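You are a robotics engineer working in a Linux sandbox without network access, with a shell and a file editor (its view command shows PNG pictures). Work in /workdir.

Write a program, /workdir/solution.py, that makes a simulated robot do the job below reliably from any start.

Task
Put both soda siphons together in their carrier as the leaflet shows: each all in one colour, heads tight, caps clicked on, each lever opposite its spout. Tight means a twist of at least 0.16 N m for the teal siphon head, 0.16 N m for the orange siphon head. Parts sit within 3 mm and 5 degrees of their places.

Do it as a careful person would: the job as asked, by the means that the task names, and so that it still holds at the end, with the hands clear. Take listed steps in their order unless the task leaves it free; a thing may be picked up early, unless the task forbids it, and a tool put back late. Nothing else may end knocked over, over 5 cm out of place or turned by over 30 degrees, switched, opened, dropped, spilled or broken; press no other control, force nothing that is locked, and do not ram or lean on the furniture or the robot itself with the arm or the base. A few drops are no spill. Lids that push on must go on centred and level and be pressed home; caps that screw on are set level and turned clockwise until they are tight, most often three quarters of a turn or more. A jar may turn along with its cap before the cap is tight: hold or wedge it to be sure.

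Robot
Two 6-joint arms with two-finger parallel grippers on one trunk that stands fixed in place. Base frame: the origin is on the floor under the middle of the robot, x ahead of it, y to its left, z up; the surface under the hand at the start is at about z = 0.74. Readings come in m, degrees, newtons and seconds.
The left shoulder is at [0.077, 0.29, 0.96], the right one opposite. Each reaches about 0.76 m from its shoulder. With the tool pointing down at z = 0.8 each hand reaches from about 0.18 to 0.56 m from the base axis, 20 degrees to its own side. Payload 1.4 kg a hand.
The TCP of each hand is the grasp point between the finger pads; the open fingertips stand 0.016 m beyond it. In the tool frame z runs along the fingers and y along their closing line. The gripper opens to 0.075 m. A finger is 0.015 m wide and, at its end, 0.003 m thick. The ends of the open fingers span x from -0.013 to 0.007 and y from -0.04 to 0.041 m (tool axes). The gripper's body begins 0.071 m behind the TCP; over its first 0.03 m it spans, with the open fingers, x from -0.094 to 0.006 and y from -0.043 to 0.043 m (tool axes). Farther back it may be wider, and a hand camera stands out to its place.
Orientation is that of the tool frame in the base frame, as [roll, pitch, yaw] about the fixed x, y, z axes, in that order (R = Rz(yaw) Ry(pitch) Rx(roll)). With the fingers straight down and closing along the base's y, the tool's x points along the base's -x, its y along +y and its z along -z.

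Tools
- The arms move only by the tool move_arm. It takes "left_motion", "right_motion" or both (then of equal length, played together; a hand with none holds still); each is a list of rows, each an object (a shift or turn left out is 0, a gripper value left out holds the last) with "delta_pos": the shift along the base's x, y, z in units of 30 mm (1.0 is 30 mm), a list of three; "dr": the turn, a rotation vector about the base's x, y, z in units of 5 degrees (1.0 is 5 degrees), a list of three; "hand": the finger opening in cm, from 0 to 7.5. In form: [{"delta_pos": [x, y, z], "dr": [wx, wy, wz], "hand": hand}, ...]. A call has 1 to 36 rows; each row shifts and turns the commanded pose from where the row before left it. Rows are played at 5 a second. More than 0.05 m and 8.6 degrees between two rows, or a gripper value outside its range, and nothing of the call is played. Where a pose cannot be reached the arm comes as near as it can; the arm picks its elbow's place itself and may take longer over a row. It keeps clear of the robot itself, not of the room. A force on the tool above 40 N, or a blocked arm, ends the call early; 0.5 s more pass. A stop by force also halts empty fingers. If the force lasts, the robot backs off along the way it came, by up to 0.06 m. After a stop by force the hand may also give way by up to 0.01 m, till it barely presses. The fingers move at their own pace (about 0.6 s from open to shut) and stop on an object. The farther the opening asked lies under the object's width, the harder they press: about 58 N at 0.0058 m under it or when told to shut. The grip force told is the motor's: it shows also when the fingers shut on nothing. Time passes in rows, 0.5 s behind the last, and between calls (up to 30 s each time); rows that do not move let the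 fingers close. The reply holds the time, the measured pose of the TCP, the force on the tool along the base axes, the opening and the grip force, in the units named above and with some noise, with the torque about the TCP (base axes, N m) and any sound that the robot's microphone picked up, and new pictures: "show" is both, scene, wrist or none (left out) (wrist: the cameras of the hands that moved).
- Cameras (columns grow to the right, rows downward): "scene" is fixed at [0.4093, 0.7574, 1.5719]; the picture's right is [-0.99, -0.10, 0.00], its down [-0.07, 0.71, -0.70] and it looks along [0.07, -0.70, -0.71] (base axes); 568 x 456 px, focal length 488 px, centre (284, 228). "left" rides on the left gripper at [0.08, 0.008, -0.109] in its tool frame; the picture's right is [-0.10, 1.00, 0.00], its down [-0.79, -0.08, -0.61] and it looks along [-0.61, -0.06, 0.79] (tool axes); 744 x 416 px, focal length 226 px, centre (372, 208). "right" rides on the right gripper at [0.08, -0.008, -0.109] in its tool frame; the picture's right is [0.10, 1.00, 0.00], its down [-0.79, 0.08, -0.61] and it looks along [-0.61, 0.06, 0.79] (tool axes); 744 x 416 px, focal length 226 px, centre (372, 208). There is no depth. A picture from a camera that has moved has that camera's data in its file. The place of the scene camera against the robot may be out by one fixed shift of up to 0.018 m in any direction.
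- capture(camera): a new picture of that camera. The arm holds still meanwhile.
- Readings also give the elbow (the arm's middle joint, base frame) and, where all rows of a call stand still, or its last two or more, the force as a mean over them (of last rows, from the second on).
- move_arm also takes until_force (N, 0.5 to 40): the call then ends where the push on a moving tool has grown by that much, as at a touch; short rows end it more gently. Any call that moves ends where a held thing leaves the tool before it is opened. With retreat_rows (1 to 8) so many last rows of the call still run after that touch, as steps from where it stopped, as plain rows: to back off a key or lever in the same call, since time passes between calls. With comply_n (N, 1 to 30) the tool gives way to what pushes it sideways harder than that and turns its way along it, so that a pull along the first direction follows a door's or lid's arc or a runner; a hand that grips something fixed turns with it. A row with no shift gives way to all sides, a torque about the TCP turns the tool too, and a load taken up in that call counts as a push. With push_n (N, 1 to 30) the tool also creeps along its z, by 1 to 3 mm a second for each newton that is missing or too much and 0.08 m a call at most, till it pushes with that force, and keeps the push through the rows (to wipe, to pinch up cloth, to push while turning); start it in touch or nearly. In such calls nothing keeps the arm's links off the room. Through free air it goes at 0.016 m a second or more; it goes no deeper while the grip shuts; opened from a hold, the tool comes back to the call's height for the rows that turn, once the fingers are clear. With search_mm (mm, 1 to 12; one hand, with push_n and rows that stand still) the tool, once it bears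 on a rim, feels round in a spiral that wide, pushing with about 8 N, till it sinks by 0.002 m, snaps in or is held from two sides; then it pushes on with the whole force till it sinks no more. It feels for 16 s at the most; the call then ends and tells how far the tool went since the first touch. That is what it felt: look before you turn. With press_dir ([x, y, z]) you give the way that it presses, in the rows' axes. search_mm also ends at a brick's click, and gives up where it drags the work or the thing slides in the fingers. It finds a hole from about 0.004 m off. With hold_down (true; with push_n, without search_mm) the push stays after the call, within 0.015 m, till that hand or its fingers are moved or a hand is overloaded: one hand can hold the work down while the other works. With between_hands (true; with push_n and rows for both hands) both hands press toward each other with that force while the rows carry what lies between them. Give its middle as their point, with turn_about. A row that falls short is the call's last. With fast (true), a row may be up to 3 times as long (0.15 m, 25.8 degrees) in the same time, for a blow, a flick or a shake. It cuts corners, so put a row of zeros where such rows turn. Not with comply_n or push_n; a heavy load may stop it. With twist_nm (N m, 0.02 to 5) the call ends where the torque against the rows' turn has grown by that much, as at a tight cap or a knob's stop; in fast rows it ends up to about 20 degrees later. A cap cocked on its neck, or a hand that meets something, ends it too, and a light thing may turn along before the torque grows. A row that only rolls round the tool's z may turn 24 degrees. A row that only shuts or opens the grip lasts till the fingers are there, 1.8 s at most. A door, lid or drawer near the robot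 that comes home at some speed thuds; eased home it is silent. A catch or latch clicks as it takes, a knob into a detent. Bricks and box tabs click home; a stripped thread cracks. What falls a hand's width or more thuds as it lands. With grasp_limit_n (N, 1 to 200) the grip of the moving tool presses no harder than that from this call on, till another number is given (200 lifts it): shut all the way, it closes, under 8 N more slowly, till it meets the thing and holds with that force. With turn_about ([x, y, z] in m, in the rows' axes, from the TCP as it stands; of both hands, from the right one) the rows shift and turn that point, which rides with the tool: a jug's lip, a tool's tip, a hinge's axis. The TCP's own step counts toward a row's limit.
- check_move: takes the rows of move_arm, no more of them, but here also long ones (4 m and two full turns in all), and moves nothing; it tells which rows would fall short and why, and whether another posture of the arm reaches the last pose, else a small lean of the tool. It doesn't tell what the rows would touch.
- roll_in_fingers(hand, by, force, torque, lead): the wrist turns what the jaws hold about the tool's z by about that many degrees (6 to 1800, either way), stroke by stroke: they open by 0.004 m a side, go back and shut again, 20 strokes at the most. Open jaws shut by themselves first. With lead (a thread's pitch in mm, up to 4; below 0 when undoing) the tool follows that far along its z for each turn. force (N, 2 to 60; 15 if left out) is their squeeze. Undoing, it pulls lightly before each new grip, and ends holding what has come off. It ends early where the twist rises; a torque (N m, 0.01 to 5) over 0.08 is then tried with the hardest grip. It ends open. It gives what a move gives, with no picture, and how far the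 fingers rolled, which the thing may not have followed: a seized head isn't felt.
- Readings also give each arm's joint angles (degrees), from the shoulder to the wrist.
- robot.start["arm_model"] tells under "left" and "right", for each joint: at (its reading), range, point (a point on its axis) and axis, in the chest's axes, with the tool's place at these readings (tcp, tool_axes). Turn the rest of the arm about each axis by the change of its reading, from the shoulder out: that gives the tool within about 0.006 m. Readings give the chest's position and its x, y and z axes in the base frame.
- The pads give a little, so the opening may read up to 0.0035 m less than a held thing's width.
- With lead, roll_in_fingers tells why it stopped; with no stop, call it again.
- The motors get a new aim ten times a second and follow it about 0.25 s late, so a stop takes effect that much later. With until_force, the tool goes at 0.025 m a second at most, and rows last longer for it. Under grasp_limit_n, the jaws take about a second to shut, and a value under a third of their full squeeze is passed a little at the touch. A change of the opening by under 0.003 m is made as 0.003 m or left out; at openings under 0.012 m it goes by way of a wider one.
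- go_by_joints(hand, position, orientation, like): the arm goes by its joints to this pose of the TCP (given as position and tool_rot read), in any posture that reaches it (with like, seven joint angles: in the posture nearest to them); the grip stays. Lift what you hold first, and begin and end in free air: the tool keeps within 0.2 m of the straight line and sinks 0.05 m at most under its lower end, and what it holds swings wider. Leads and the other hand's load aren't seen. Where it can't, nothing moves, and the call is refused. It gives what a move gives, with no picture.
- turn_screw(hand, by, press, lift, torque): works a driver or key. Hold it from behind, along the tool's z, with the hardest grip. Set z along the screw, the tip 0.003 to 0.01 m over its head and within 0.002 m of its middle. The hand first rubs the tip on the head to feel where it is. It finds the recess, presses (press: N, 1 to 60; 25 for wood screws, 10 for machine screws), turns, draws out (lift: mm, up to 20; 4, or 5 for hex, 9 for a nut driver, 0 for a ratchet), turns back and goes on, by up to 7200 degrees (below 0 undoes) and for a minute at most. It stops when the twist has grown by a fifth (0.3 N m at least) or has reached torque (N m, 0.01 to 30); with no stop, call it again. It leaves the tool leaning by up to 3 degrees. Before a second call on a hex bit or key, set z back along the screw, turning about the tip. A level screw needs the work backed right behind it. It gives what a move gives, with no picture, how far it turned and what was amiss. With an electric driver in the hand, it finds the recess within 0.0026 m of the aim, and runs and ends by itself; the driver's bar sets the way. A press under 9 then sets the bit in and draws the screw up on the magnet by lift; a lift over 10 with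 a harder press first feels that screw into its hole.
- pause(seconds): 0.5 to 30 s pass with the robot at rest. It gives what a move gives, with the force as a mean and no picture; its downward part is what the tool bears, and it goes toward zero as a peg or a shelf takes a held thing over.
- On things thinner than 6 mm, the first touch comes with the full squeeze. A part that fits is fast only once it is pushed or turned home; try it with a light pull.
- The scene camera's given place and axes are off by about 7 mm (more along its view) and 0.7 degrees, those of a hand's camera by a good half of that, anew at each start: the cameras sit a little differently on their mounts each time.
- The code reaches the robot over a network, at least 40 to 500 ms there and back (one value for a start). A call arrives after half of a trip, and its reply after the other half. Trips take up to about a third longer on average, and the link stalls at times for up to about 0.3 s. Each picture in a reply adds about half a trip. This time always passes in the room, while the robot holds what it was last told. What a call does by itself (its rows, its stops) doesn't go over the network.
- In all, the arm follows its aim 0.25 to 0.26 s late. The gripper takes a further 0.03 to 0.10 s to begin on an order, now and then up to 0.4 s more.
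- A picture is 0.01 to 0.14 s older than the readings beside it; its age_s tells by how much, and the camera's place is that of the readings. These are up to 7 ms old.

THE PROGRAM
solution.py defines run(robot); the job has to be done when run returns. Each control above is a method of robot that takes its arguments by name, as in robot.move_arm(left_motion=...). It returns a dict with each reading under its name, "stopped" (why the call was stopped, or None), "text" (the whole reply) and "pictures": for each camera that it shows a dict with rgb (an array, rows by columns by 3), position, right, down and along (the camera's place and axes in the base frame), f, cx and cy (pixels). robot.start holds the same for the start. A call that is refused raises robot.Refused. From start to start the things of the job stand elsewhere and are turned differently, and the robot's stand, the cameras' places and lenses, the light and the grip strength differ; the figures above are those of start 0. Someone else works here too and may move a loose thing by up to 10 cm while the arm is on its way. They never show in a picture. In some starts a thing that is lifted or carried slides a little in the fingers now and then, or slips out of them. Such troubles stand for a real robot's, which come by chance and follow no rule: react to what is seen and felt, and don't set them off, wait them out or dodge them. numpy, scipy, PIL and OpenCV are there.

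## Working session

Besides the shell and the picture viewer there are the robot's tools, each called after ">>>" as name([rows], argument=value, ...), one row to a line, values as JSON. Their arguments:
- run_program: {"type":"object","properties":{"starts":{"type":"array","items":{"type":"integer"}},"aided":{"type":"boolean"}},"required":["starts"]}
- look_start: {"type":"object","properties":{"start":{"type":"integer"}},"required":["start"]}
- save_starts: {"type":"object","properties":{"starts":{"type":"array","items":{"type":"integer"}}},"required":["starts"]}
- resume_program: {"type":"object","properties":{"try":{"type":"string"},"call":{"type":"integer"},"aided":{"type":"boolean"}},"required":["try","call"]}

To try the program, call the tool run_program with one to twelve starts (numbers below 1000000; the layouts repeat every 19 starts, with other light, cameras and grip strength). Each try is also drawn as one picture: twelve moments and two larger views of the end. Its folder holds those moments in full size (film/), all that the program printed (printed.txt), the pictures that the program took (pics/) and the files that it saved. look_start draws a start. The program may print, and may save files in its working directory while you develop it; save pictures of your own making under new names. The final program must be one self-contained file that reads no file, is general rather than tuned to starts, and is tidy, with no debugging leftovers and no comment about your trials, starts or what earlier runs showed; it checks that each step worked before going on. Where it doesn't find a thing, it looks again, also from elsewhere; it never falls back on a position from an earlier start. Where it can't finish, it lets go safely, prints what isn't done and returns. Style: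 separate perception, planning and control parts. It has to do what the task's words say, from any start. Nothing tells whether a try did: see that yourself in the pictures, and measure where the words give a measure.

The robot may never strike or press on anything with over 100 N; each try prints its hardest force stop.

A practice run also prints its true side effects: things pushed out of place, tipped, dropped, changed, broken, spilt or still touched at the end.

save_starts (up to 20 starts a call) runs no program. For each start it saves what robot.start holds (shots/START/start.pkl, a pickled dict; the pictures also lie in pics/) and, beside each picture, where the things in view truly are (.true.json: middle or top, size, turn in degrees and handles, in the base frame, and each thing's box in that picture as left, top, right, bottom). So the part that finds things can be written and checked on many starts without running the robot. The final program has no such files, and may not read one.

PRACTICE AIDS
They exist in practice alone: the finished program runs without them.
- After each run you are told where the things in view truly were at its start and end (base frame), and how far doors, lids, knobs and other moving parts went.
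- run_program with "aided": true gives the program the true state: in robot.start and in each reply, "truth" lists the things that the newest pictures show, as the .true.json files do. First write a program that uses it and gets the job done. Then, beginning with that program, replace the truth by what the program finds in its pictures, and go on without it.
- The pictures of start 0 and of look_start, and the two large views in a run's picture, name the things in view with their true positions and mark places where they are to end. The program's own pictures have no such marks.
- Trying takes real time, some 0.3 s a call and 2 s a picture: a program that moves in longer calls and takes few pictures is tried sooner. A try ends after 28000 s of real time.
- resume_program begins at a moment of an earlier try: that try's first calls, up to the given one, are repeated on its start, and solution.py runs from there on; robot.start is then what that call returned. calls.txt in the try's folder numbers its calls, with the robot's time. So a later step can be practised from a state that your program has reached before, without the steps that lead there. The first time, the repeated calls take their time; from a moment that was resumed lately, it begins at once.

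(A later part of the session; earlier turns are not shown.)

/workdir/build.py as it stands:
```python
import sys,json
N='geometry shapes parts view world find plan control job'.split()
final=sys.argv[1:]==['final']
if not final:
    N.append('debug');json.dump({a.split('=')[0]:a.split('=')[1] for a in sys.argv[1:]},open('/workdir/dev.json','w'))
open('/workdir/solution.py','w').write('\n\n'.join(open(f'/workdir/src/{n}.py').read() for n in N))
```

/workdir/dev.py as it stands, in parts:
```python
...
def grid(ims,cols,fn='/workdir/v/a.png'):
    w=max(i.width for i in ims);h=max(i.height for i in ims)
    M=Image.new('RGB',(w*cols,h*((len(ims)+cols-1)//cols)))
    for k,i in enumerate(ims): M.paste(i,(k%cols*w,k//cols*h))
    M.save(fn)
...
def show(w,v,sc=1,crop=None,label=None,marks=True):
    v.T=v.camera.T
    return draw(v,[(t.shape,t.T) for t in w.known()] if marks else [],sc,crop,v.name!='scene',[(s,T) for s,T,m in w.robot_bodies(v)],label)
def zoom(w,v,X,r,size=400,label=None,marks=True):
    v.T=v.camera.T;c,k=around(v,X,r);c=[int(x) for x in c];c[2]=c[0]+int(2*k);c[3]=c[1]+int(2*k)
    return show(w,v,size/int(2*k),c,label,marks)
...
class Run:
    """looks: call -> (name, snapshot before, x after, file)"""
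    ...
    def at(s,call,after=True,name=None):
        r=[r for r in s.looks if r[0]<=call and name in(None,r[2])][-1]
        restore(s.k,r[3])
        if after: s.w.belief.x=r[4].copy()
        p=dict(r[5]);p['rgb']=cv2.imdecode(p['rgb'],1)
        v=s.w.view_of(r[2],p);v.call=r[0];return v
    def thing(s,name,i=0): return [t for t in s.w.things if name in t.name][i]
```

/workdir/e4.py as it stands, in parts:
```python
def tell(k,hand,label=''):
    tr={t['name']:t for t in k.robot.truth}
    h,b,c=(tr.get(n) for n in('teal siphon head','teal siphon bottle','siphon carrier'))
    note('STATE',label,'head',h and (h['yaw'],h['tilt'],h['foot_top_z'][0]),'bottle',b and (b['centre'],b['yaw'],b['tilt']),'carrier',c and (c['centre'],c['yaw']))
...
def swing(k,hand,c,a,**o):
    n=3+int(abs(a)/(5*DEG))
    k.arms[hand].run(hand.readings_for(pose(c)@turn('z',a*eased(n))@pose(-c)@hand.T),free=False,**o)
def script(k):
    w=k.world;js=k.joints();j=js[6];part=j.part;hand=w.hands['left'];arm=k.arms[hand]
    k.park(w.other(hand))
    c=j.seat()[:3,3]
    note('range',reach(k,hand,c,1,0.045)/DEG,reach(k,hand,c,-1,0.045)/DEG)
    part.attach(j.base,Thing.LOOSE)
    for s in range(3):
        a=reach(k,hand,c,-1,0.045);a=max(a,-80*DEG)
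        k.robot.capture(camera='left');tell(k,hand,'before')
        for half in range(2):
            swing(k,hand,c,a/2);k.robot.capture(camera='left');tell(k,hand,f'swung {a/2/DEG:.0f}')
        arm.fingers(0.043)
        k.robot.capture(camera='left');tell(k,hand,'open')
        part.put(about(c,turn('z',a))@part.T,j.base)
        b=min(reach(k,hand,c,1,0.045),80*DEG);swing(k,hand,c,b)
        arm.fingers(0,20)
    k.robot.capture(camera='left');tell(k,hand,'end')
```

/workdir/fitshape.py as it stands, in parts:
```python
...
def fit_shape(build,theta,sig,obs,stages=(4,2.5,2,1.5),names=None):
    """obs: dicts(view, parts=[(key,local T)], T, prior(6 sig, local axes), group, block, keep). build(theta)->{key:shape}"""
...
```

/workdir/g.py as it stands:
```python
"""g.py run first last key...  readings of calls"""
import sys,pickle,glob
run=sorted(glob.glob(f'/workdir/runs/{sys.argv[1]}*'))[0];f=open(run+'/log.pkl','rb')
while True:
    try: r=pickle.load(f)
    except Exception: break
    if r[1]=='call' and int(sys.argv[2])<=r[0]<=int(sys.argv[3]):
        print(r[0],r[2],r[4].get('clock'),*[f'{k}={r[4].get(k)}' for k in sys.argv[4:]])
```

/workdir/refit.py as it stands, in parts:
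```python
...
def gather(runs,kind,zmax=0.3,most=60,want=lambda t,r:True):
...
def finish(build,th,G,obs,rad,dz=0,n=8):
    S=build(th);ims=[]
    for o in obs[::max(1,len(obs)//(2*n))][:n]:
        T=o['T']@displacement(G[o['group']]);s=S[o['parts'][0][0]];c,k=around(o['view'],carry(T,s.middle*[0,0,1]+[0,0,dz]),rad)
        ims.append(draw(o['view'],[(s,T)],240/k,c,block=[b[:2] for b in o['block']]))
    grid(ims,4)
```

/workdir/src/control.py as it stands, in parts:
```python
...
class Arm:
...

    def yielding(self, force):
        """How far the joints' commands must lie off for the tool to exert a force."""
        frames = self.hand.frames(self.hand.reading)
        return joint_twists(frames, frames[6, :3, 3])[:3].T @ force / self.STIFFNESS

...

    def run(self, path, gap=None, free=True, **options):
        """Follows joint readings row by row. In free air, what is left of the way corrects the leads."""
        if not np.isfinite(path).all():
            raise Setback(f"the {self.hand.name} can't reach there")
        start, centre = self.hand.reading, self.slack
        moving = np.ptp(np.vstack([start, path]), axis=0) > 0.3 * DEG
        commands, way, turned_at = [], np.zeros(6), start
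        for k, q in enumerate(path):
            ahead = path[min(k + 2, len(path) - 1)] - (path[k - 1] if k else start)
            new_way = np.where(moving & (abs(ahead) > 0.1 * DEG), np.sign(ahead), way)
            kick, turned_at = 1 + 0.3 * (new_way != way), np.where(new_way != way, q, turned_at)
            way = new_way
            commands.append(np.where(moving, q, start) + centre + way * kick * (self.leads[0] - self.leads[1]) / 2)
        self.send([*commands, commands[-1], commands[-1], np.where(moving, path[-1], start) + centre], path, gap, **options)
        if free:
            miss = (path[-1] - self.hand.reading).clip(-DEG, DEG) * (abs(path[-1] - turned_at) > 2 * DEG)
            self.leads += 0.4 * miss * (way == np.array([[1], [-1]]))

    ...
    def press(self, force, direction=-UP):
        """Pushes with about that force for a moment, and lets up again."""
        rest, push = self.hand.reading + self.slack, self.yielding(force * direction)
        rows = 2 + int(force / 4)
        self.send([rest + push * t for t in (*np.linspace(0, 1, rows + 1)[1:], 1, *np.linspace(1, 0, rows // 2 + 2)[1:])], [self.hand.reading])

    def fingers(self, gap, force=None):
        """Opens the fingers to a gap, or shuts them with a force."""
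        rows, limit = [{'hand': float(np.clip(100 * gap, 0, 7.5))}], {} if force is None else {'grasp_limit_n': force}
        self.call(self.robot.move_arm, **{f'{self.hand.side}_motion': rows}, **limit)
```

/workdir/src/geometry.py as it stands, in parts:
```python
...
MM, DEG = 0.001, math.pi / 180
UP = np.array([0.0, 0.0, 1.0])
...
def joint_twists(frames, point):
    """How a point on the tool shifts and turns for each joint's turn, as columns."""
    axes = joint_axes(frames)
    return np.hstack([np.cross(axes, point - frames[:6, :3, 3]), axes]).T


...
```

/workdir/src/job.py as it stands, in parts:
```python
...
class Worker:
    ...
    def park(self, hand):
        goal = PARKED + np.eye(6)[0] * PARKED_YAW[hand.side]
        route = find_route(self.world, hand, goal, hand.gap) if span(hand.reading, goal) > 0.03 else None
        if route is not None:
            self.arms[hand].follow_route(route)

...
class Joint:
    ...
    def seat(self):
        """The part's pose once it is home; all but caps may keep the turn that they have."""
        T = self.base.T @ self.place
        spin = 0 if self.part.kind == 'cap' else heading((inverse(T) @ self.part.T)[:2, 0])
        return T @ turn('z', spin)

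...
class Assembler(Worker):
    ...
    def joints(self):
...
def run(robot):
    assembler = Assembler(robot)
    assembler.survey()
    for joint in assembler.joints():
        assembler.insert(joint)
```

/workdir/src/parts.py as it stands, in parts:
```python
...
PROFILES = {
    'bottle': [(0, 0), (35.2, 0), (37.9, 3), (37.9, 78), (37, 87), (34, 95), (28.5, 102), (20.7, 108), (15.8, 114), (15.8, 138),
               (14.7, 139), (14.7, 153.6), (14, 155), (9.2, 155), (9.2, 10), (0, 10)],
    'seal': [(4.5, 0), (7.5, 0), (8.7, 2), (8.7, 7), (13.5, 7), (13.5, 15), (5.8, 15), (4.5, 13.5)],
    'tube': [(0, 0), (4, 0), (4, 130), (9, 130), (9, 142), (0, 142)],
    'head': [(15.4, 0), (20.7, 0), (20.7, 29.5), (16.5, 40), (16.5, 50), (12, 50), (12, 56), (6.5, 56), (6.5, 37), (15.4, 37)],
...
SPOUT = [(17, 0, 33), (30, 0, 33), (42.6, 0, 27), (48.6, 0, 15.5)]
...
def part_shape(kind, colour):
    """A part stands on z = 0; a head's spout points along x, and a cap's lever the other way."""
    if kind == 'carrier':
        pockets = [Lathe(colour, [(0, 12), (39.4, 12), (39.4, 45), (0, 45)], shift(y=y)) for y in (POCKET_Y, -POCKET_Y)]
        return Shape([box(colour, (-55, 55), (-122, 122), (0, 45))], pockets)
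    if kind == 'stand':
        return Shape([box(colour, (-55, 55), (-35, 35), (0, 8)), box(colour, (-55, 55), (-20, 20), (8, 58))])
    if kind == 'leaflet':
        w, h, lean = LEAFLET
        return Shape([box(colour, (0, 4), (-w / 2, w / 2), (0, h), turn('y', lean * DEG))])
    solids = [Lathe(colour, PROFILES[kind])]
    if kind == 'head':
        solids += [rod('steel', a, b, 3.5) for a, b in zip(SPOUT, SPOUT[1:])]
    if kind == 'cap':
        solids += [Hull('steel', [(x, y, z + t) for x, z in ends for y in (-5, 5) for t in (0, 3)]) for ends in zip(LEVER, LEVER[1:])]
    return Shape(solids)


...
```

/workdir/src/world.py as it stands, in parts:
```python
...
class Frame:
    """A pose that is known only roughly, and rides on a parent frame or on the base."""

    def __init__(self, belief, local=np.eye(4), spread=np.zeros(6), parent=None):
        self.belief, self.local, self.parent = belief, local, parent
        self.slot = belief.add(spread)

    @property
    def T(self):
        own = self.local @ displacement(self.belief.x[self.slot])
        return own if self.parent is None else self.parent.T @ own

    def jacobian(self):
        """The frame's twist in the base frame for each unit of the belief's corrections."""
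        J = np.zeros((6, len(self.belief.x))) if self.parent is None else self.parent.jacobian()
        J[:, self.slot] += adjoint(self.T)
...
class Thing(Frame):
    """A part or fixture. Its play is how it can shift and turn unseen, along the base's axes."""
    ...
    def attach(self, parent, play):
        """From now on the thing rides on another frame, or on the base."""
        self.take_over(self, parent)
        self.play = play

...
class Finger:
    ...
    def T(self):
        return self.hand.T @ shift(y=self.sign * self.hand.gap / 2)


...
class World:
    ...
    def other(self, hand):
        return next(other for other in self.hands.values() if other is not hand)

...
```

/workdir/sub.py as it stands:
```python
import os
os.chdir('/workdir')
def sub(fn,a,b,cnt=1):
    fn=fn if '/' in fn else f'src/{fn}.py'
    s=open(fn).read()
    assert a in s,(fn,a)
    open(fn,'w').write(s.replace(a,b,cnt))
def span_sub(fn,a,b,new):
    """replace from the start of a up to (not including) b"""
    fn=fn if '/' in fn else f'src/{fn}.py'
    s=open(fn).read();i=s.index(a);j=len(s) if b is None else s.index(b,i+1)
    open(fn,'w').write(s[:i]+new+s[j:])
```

>>> resume_program(try="015_start0", call=251, aided=true)

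```text
start 0: the program ran to its end; ended at 499 s after 29 calls; force stops 0; side effects: soda head0 is still touched; picture: runs/016_start0/film.png
truly, at the start (base frame, m): teal siphon bottle middle [0.461, 0.403, 0.817], turned -59.0 degrees; rubber neck seal middle [0.484, 0.303, 0.747], turned 65.0 degrees; dip tube middle [0.479, -0.183, 0.819], turned -115.0 degrees; brass valve pin middle [0.449, 0.036, 0.756], turned 96.0 degrees; orange siphon bottle middle [0.564, 0.221, 0.817], turned 79.0 degrees; rubber neck seal middle [0.41, 0.047, 0.747], turned 91.0 degrees; dip tube middle [0.452, -0.241, 0.819], turned -115.0 degrees; brass valve pin middle [0.545, -0.345, 0.756], turned 4.0 degrees; teal siphon head middle [0.625, -0.257, 0.756], turned 91.0 degrees; teal lever cap middle [0.635, -0.171, 0.754], turned 176.0 degrees; orange siphon head middle [0.687, -0.354, 0.756], turned 22.0 degrees; orange lever cap middle [0.454, -0.34, 0.754], turned 94.0 degrees; siphon carrier middle [0.55, 0.02, 0.762], turned -90.0 degrees; tube stand middle [0.466, -0.212, 0.769], turned -115.0 degrees
truly, at the end (base frame, m): teal siphon bottle middle [0.557, 0.082, 0.832], turned -166.0 degrees; brass valve pin middle [0.449, 0.036, 0.756], turned 96.0 degrees; orange siphon bottle middle [0.551, -0.042, 0.829], turned 48.0 degrees; rubber neck seal middle [0.41, 0.047, 0.747], turned 91.0 degrees; dip tube middle [0.452, -0.24, 0.819], turned -115.0 degrees; brass valve pin middle [0.545, -0.345, 0.756], turned 4.0 degrees; teal siphon head middle [0.56, 0.068, 0.936], turned -25.0 degrees; teal lever cap middle [0.635, -0.171, 0.754], turned 176.0 degrees; orange siphon head middle [0.687, -0.354, 0.756], turned 22.0 degrees; orange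 lever cap middle [0.454, -0.34, 0.754], turned 94.0 degrees; siphon carrier middle [0.55, 0.02, 0.762], turned -90.0 degrees; soda siphon leaflet middle [0.845, -0.022, 0.873], turned -110.0 degrees; tube stand middle [0.466, -0.211, 0.769], turned -115.0 degrees

280 calls, 499 s, real 109 s, cpu 2 s, 130 MB
```

```bash
cd /workdir && cut -c1-200 runs/016_start0/log.txt
```

```text
 251  454.9 RESUMED 015_start0 251 snapshot of 251 [array([ 0.1,  0. , -0. , -0. , -0. , -0. ]), array([ 0. , -0. ,  0. , -0.1,  0. , -0. ])]
 251  454.9 park right
 252  462.9   run right 28 rows miss [-0.1 -0.5  0.3  0.   0.2 -0. ] [-1.5  1.0  0.6  0.1 -0.3  0.0]
 252  462.9 range 75.0 -65.0
 253  462.9 STATE before head (119.0, 1, 0.906) bottle ([0.552, 0.082, 0.83], -91.0, 1) carrier ([0.55, 0.02, 0.762], -90.0)
 254  466.1 run left 9 rows miss [ 0.2  0.   0.2 -0.6 -0.3  0.6] [-0.2  0.5  0.8 -0.4  0.1 -0.0]
 255  466.1 STATE swung -32 head (87.0, 1, 0.906) bottle ([0.552, 0.083, 0.83], -114.0, 1) carrier ([0.55, 0.02, 0.762], -90.0)
 256  469.2 run left 9 rows miss [ 0.1  0.2 -0.3 -0.9 -0.8  1.7] [ 1.7 -0.4  1.9 -0.8  0.8  0.4]
 257  469.2 STATE swung -32 head (54.0, 2, 0.905) bottle ([0.553, 0.082, 0.83], -137.0, 2) carrier ([0.55, 0.02, 0.762], -90.0)
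 258  470.4 fingers (0.043,) 42.8
 259  470.4 STATE open head (55.0, 0, 0.906) bottle ([0.552, 0.083, 0.83], -136.0, 0) carrier ([0.55, 0.02, 0.762], -90.0)
 260  475.5 run left 19 rows miss [ 0.2  0.4 -0.3  0.  -0.7 -0.1] [ 1.1 -0.5 -1.5  0.1  0.2 -0.5]
 261  477.1 fingers (0, 20) 32.0
 262  477.1 STATE before head (54.0, 1, 0.906) bottle ([0.551, 0.084, 0.83], -137.0, 1) carrier ([0.55, 0.02, 0.762], -90.0)
 263  480.7 run left 11 rows miss [ 0.1  0.1 -0.3  0.2 -0.2  0.6] [ 0.2 -0.3  0.2 -0.3  0.5 -0.0]
 264  480.7 STATE swung -40 head (14.0, 1, 0.906) bottle ([0.552, 0.084, 0.83], -143.0, 1) carrier ([0.55, 0.02, 0.762], -90.0)
 265  484.3 run left 11 rows miss [ 0.2  1.5 -3.5  1.5 -0.3  0.4] [ 3.2  0.7  3.4 -0.3 -0.1  0.2]
 266  484.3 STATE swung -40 head (-27.0, 3, 0.906) bottle ([0.554, 0.084, 0.832], -167.0, 3) carrier ([0.55, 0.02, 0.762], -90.0)
 267  485.8 fingers (0.043,) 43.2
 268  485.8 STATE open head (-27.0, 2, 0.905) bottle ([0.552, 0.084, 0.83], -168.0, 2) carrier ([0.55, 0.02, 0.762], -90.0)
 269  487.8 run left 3 rows miss [ 0.   0.5 -3.8  1.3 -0.   0. ] [ 3.3  0.0 12.4 -0.2 -1.9  0.0]
 270  490.0 fingers (0, 20) 23.2
 271  490.0 STATE before head (-27.0, 4, 0.905) bottle ([0.555, 0.083, 0.832], -167.0, 4) carrier ([0.55, 0.02, 0.762], -90.0)
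 272  491.9 run left 3 rows miss [ 0.   1.7 -4.1  1.7  0.1  0.8] [1.8 0.2 3.1 0.0 0.0 0.2]
 273  491.9 STATE swung -0 head (-27.0, 4, 0.908) bottle ([0.556, 0.083, 0.834], -167.0, 4) carrier ([0.55, 0.02, 0.762], -90.0)
 274  493.9 run left 3 rows miss [ 0.   2.2 -4.2  1.7  0.1  0.9] [ 1.5  0.4 -1.2  0.1  0.5  0.3]
 275  493.9 STATE swung -0 head (-26.0, 4, 0.906) bottle ([0.556, 0.083, 0.832], -167.0, 4) carrier ([0.55, 0.02, 0.762], -90.0)
 276  495.0 fingers (0.043,) 43.2
 277  495.0 STATE open head (-27.0, 2, 0.906) bottle ([0.553, 0.083, 0.831], -167.0, 2) carrier ([0.55, 0.02, 0.762], -90.0)
 278  497.0 run left 3 rows miss [ 0.   1.4 -1.6 -0.1 -0.2  0.8] [ 1.9 -0.3 -4.6 -0.2  0.6  0.2]
 279  499.2 fingers (0, 20) 24.0
 280  499.2 STATE end head (-25.0, 5, 0.905) bottle ([0.557, 0.082, 0.832], -166.0, 5) carrier ([0.55, 0.02, 0.762], -90.0)
```

```bash
cd /workdir && cat > t12.py <<'E'
exec(open('/workdir/dev.py').read())
ims=[]
def bright(im,g): return Image.fromarray((255*(np.array(im)/255.)**g).astype(np.uint8))
r=Run('014_start0')
for c in (198,202,204,210):
    v=r.at(c);t=r.thing('teal head');ims.append(bright(zoom(r.w,v,t.T[:3,3],0.03,400,c,False),0.45))
r=Run('015_start0')
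for c in (215,217,222,253):
    v=r.at(c);t=r.thing('teal head');ims.append(bright(zoom(r.w,v,t.middle,0.045,400,c,False),0.6))
v=r.at(250);im=show(r.w,v,1,None,None,False);im.save('v/b.png')
grid(ims,4)
E
python3 t12.py; python3 g.py 016_start0 254 266 "left_joint angles" left_wrist_force left_wrist_torque | grep -v None
```

```text
254 move_arm 466.1 left_joint angles=[9.9, 25.8, 0.0, 108.7, -25.0, 38.0, -15.8] left_wrist_force=[-0.1, 0.4, -0.4] left_wrist_torque=[-0.07, 0.04, 0.05]
256 move_arm 469.2 left_joint angles=[6.2, 60.5, 0.0, 37.8, 74.9, 11.9, -83.4] left_wrist_force=[3.9, 0.0, 0.8] left_wrist_torque=[-0.09, 0.13, 0.0]
258 move_arm 470.4 left_joint angles=[6.2, 60.5, 0.0, 37.9, 74.8, 11.9, -83.7] left_wrist_force=[-1.2, -0.2, -0.7] left_wrist_torque=[-0.01, 0.13, 0.0]
260 move_arm 475.5 left_joint angles=[26.6, 18.1, 0.0, 122.8, -39.5, 99.5, 4.9] left_wrist_force=[0.1, 1.0, -0.3] left_wrist_torque=[0.01, 0.02, -0.02]
261 move_arm 477.1 left_joint angles=[26.6, 18.1, 0.0, 122.8, -39.6, 99.4, 5.0] left_wrist_force=[0.0, 0.1, -0.5] left_wrist_torque=[0.03, 0.01, 0.0]
263 move_arm 480.7 left_joint angles=[11.5, 24.0, 0.0, 113.0, -31.0, 46.2, -10.5] left_wrist_force=[-1.8, 0.0, 1.3] left_wrist_torque=[-0.02, 0.0, 0.04]
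265 move_arm 484.3 left_joint angles=[6.2, 64.7, 0.0, 29.3, 80.1, 12.2, -84.8] left_wrist_force=[-9.5, -1.3, -2.4] left_wrist_torque=[-0.17, 0.01, 0.01]
```

View /workdir/v/a.png

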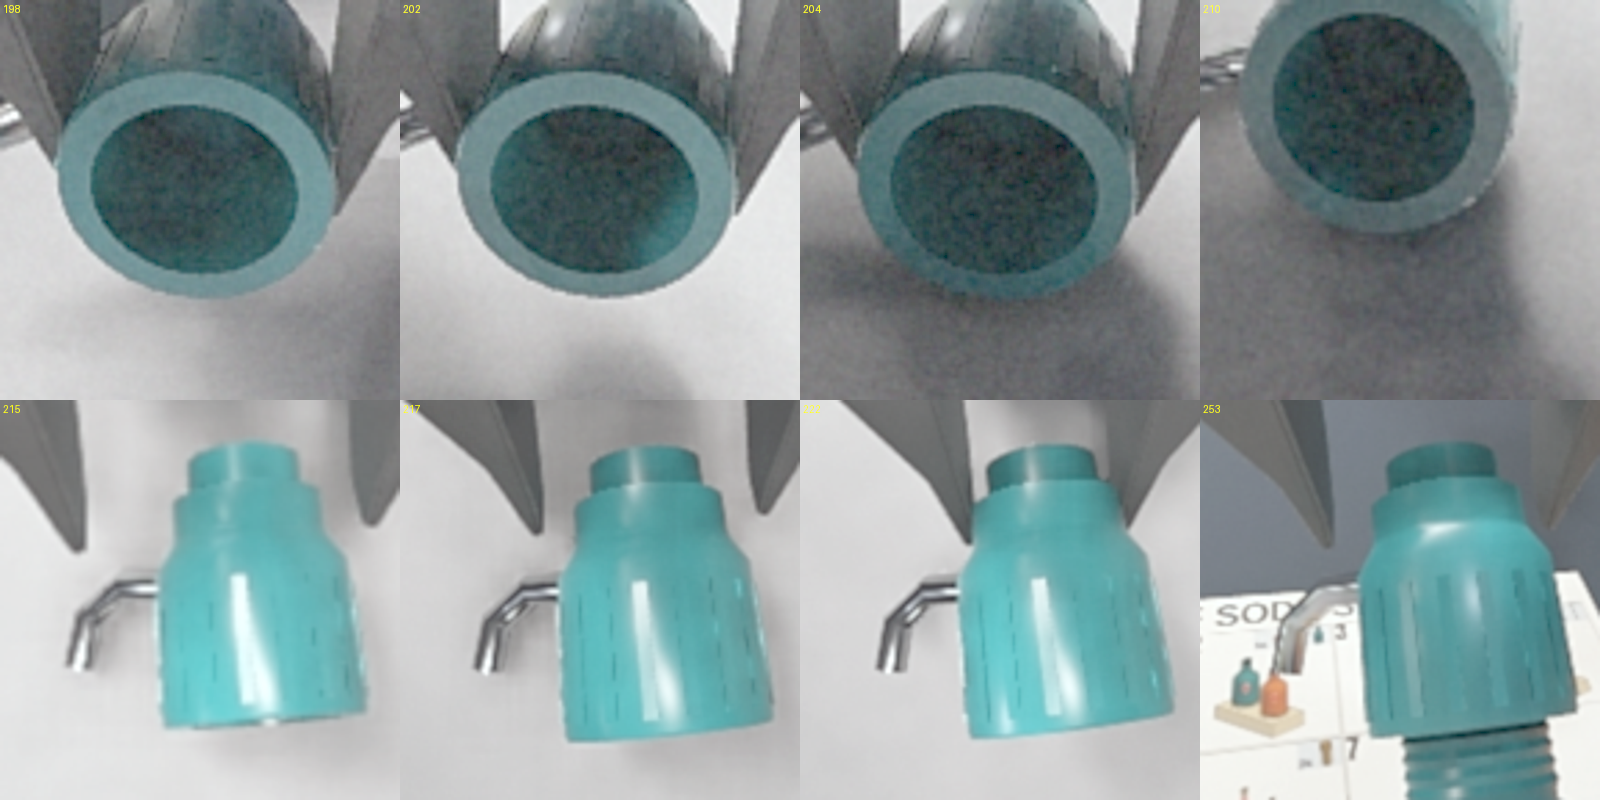

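```bash
cd /workdir && python3 -c "
from PIL import Image
im=Image.open('runs/016_start0/film.png');print(im.size)
w,h=im.size;im.crop((0,int(h*0.58),w,h)).save('v/a.png')"; ls runs/016_start0/film start0/pics
```

```text
(1280, 1000)
runs/016_start0/film:
00_387s.png
01_387s.png
02_409s.png
03_409s.png
04_434s.png
05_434s.png
06_463s.png
07_463s.png
08_488s.png
09_488s.png
10_499s.png
11_499s.png

start0/pics:
000_left.json
000_left.png
000_right.json
000_right.png
000_scene.json
000_scene.png
```

View /workdir/v/a.png

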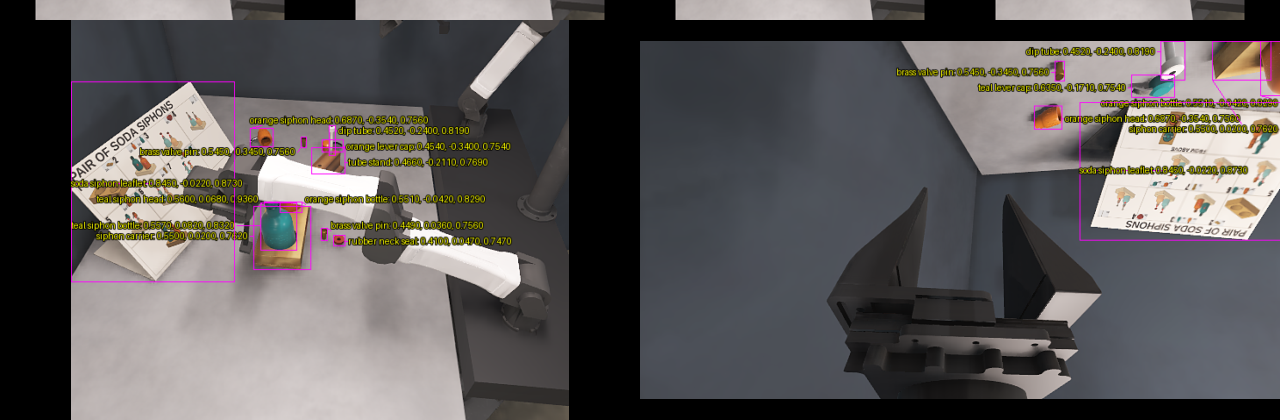

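```bash
cd /workdir && python3 - <<'E'
from sub import *
span_sub('control',"    def yielding(self, force):","    @property",'''    def yielding(self, force, reading=None):
        """How far the joints' commands must lie off for the tool to exert a force."""
        frames = self.hand.frames(self.hand.reading if reading is None else reading)
        return joint_twists(frames, frames[6, :3, 3])[:3].T @ force / self.STIFFNESS

''')
sub('control',"def run(self, path, gap=None, free=True, **options):","def run(self, path, gap=None, free=True, push=0.0, **options):")
sub('control',"""            commands.append(np.where(moving, q, start) + centre + way * kick * (self.leads[0] - self.leads[1]) / 2)""",
"""            lead = way * kick * (self.leads[0] - self.leads[1]) / 2 + self.yielding(-push * min(1, (k + 1) / 3) * UP, q)
            commands.append(np.where(moving, q, start) + centre + lead)""")
s=open('e4.py').read()
s=s[:s.index('def script')]+'''def script(k):
    w=k.world;js=k.joints();j=js[6];part=j.part;hand=w.hands['left'];arm=k.arms[hand]
    c=j.seat()[:3,3];o=w.other(hand)
    k.park(o)
    def st(l): k.robot.capture(camera='left');tell(k,hand,l)
    part.attach(j.base,Thing.LOOSE)
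    arm.press(8);st('pressed 8')
    arm.press(15);st('pressed 15')
    arm.fingers(0.043);swing(k,hand,c,45*DEG);
    for s,p in enumerate((5,5,10,10,10,15)):
        arm.fingers(0,25)
        swing(k,hand,c,-80*DEG,push=p);st(f'swung {p}')
        arm.fingers(0.043)
        swing(k,hand,c,80*DEG)
    st('end')
'''
open('e5.py','w').write(s)
E
python3 build.py resume=015_start0:251 script=e5.py
```

```text
(no output)
```

>>> resume_program(try="015_start0", call=251, aided=true)

```text
start 0: the program ran to its end; ended at 501 s after 18 calls; force stops 0; side effects: none; picture: runs/017_start0/film.png
truly, at the start (base frame, m): teal siphon bottle middle [0.461, 0.403, 0.817], turned -59.0 degrees; rubber neck seal middle [0.484, 0.303, 0.747], turned 65.0 degrees; dip tube middle [0.479, -0.183, 0.819], turned -115.0 degrees; brass valve pin middle [0.449, 0.036, 0.756], turned 96.0 degrees; orange siphon bottle middle [0.564, 0.221, 0.817], turned 79.0 degrees; rubber neck seal middle [0.41, 0.047, 0.747], turned 91.0 degrees; dip tube middle [0.452, -0.241, 0.819], turned -115.0 degrees; brass valve pin middle [0.545, -0.345, 0.756], turned 4.0 degrees; teal siphon head middle [0.625, -0.257, 0.756], turned 91.0 degrees; teal lever cap middle [0.635, -0.171, 0.754], turned 176.0 degrees; orange siphon head middle [0.687, -0.354, 0.756], turned 22.0 degrees; orange lever cap middle [0.454, -0.34, 0.754], turned 94.0 degrees; siphon carrier middle [0.55, 0.02, 0.762], turned -90.0 degrees; tube stand middle [0.466, -0.212, 0.769], turned -115.0 degrees
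truly, at the end (base frame, m): teal siphon bottle middle [0.55, 0.083, 0.83], turned -99.0 degrees; brass valve pin middle [0.449, 0.036, 0.756], turned 96.0 degrees; orange siphon bottle middle [0.551, -0.042, 0.829], turned 48.0 degrees; rubber neck seal middle [0.41, 0.047, 0.747], turned 91.0 degrees; dip tube middle [0.452, -0.24, 0.819], turned -115.0 degrees; brass valve pin middle [0.545, -0.345, 0.756], turned 4.0 degrees; teal siphon head middle [0.54, 0.071, 0.933], turned -40.0 degrees; teal lever cap middle [0.635, -0.171, 0.754], turned 176.0 degrees; orange siphon head middle [0.687, -0.354, 0.756], turned 22.0 degrees; siphon carrier middle [0.55, 0.02, 0.762], turned -90.0 degrees; soda siphon leaflet middle [0.845, -0.022, 0.873], turned -110.0 degrees; tube stand middle [0.466, -0.211, 0.769], turned -115.0 degrees
  File "solution.py", line 1413, in call
    raise Setback(reply['stopped'])
<run_path>.Setback: stopped in row 1 (left hand): the held thing left the tool; the commanded pose is now the measured one


269 calls, 501 s, real 96 s, cpu 2 s, 130 MB
```

```bash
cd /workdir && cut -c1-200 runs/017_start0/log.txt
```

```text
 251  454.9 RESUMED 015_start0 251 snapshot of 251 [array([ 0.1,  0. ,  0. , -0. , -0. , -0. ]), array([ 0., -0.,  0., -0., -0., -0.])]
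 251  454.9 park right
 252  462.9   run right 28 rows miss [-0.1 -0.5  0.3 -0.1  0.1  0. ] [-1.4  0.4  0.9 -0.1 -0.3 -0.0]
 254  465.1 STATE pressed 8 head (119.0, 1, 0.906) bottle ([0.552, 0.082, 0.83], -91.0, 1) carrier ([0.55, 0.02, 0.762], -90.0)
 256  468.2 STATE pressed 15 head (119.0, 0, 0.906) bottle ([0.552, 0.081, 0.83], -91.0, 0) carrier ([0.55, 0.02, 0.762], -90.0)
 257  469.6 fingers (0.043,) 42.8
 258  473.2 run left 12 rows miss [ 0.3 -0.1 -0.1 -0.8 -0.4 -0.2] [ 2.4  0.0  3.6 -0.5 -0.6 -0.2]
 259  474.6 fingers (0, 25) 32.0
 260  479.8 run left 19 rows miss [ 0.2  0.2 -0.4  0.3 -0.6  0.1] [ 0.0  0.2  0.7 -0.2  0.2 -0.4]
 261  479.8 STATE swung 5 head (41.0, 1, 0.905) bottle ([0.551, 0.084, 0.83], -96.0, 1) carrier ([0.55, 0.02, 0.762], -90.0)
 262  481.0 fingers (0.043,) 42.8
 263  486.0 run left 19 rows miss [ 0.3 -0.1 -0.4 -0.2 -0.5  0. ] [ 3.0  0.2  3.7 -0.6 -0.5 -0.1]
 264  487.8 fingers (0, 25) 24.0
 265  493.1 run left 19 rows miss [ 0.1  0.1 -0.1  0.2 -0.2  0.1] [-0.4  0.1 -0.4 -0.1  0.3 -0.1]
 266  493.1 STATE swung 5 head (-41.0, 0, 0.905) bottle ([0.55, 0.084, 0.83], -99.0, 0) carrier ([0.55, 0.02, 0.762], -90.0)
 267  494.3 fingers (0.043,) 42.4
 268  499.3 run left 19 rows miss [ 0.4 -0.3  0.2 -0.5 -0.7 -0.2] [ 1.6  1.2  2.7 -0.4 -0.4 -0.4]
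 269  501.4   TEXT ['stopped in row 1 (left hand): the held thing left the tool; the commanded pose is now the measured one']
 269  501.4 SETBACK stopped in row 1 (left hand): the held thing left the tool; the commanded pose is now the measured one
 269  501.4 Traceback (most recent call last):
  File "solution.py", line 1949, in run
    if DEV.get('script'): exec(open('/workdir/' + DEV['script']).read(), globals()); script(k or Assembler(robot))
                                                                                     ~~~~~~^^^^^^^^^^^^^^^^^^^^^^^
  File "<string>", line 26, in script
  File "solution.py", line 1872, in g
    try: r = f(*a, **k)
             ~^^^^^^^^^
  File "solution.py", line 1507, in fingers
    self.call(self.robot.move_arm, **{f'{self.hand.side}_motion': rows}, **limit)
    ~~~~~~~~~^^^^^^^^^^^^^^^^^^^^^^^^^^^^^^^^^^^^^^^^^^^^^^^^^^^^^^^^^^^^^^^^^^^^
  File "solution.py", line 1413, in call
    raise Setback(reply['stopped'])
<run_path>.Setback: stopped in row 1 (left hand): the held thing left the tool; the commanded pose is now the measured one
```

```bash
cd /workdir && cat > t13.py <<'E'
exec(open('/workdir/refit.py').read())
obs=gather(['014','015'],'head',0.26)
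def build(t):
    PROFILES['head']=[(t[0],0),(t[1],0),(t[1],t[2]),(t[3],36),(t[4],t[5]),(t[4],t[6]),(t[7],t[6]),(t[7],t[8]),(6.5,t[8]),(6.5,37),(t[0],37)]
    SPOUT[:]=[(17,0,t[9]),(t[10],0,t[9]),(t[11],0,t[12]),(t[13],0,t[14])]
    return {c:part_shape('head',c) for c in('teal','orange')}
th,G=fit_shape(build,[15.4,20.7,31,19.3,16.3,41,50,11.7,56.5,33,30,42.6,27,48.6,15.5],[.5,.5,3,1,.5,2,1,.5,.7,1,2,2,2,1,1],obs,(3,2.5,2,2,1.5))
finish(build,th,G,obs,0.05,0.0)
E
python3 t13.py
```

```text
12 obs
reach 3 res 0.33 [15.4 20.7 31.  19.3 16.3 41.  50.  11.7 56.5 33.  30.  42.6 27.  48.6 15.5]
reach 2.5 res 0.276 [15.42 20.62 30.   18.23 16.34 40.51 50.67 12.43 56.02 32.69 31.55 43.96 25.82 47.65 15.76]
reach 2 res 0.229 [15.41 20.6  30.6  17.71 16.35 40.49 51.04 12.47 56.02 32.68 31.25 43.87 25.88 47.61 16.04]
reach 2 res 0.207 [15.42 20.6  30.49 17.77 16.4  40.08 50.89 12.39 56.04 32.53 31.47 43.89 25.97 47.55 16.08]
reach 1.5 res 0.205 [15.43 20.62 30.62 17.55 16.4  39.91 50.94 12.47 55.99 32.61 31.08 43.65 26.12 47.66 16.14]
sd [0.06 0.05 0.23 0.16 0.11 0.48 0.23 0.17 0.19 0.24 0.66 0.4  0.49 0.21 0.22]
```

View /workdir/v/a.png

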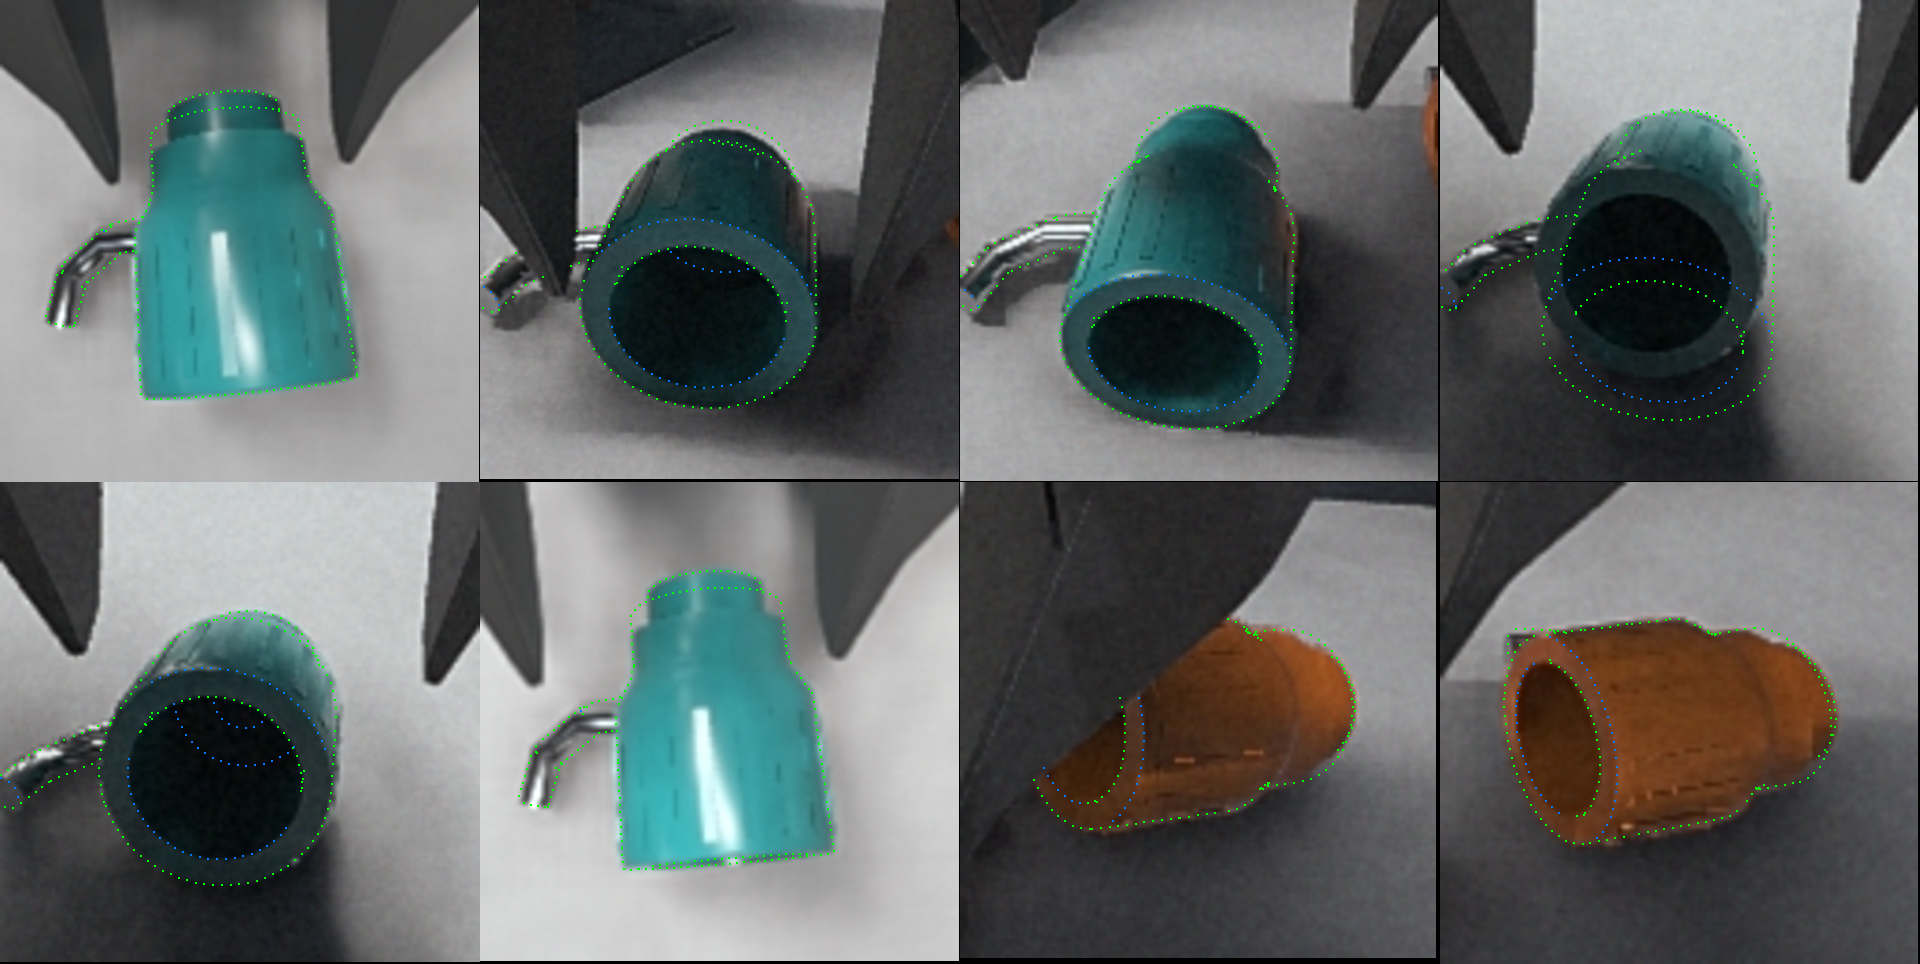

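```bash
cd /workdir && sed -i "s/rod('steel', a, b, 3.5)/rod('steel', a, b, 3.1)/" src/parts.py && sed -i "s/\[15.4,20.7,31,19.3,16.3,41,50,11.7,56.5,33,30,42.6,27,48.6,15.5\]/[15.4,20.6,30.6,17.6,16.4,39,46.3,12,56,32.6,31,43.6,26,47.7,16]/; s/(t\[3\],36)/(t[3],35.5)/" t13.py && python3 t13.py
```

```text
12 obs
reach 3 res 0.271 [15.4 20.6 30.6 17.6 16.4 39.  46.3 12.  56.  32.6 31.  43.6 26.  47.7 16. ]
reach 2.5 res 0.223 [15.39 20.58 30.63 17.78 16.58 38.87 46.3  12.58 55.68 32.95 30.92 44.19 25.69 47.13 15.9 ]
reach 2 res 0.196 [15.4  20.56 30.77 17.88 16.62 38.16 46.26 12.62 55.67 33.34 30.8  44.42 25.61 47.29 15.82]
reach 2 res 0.197 [15.4  20.57 30.79 17.78 16.64 38.09 46.25 12.62 55.71 33.39 30.74 44.61 25.63 47.24 15.69]
reach 1.5 res 0.191 [15.41 20.58 30.9  17.71 16.65 37.74 46.28 12.64 55.73 33.46 30.7  44.77 25.52 47.33 15.65]
sd [0.06 0.05 0.22 0.16 0.08 0.56 0.14 0.1  0.15 0.18 0.31 0.37 0.31 0.24 0.21]
```

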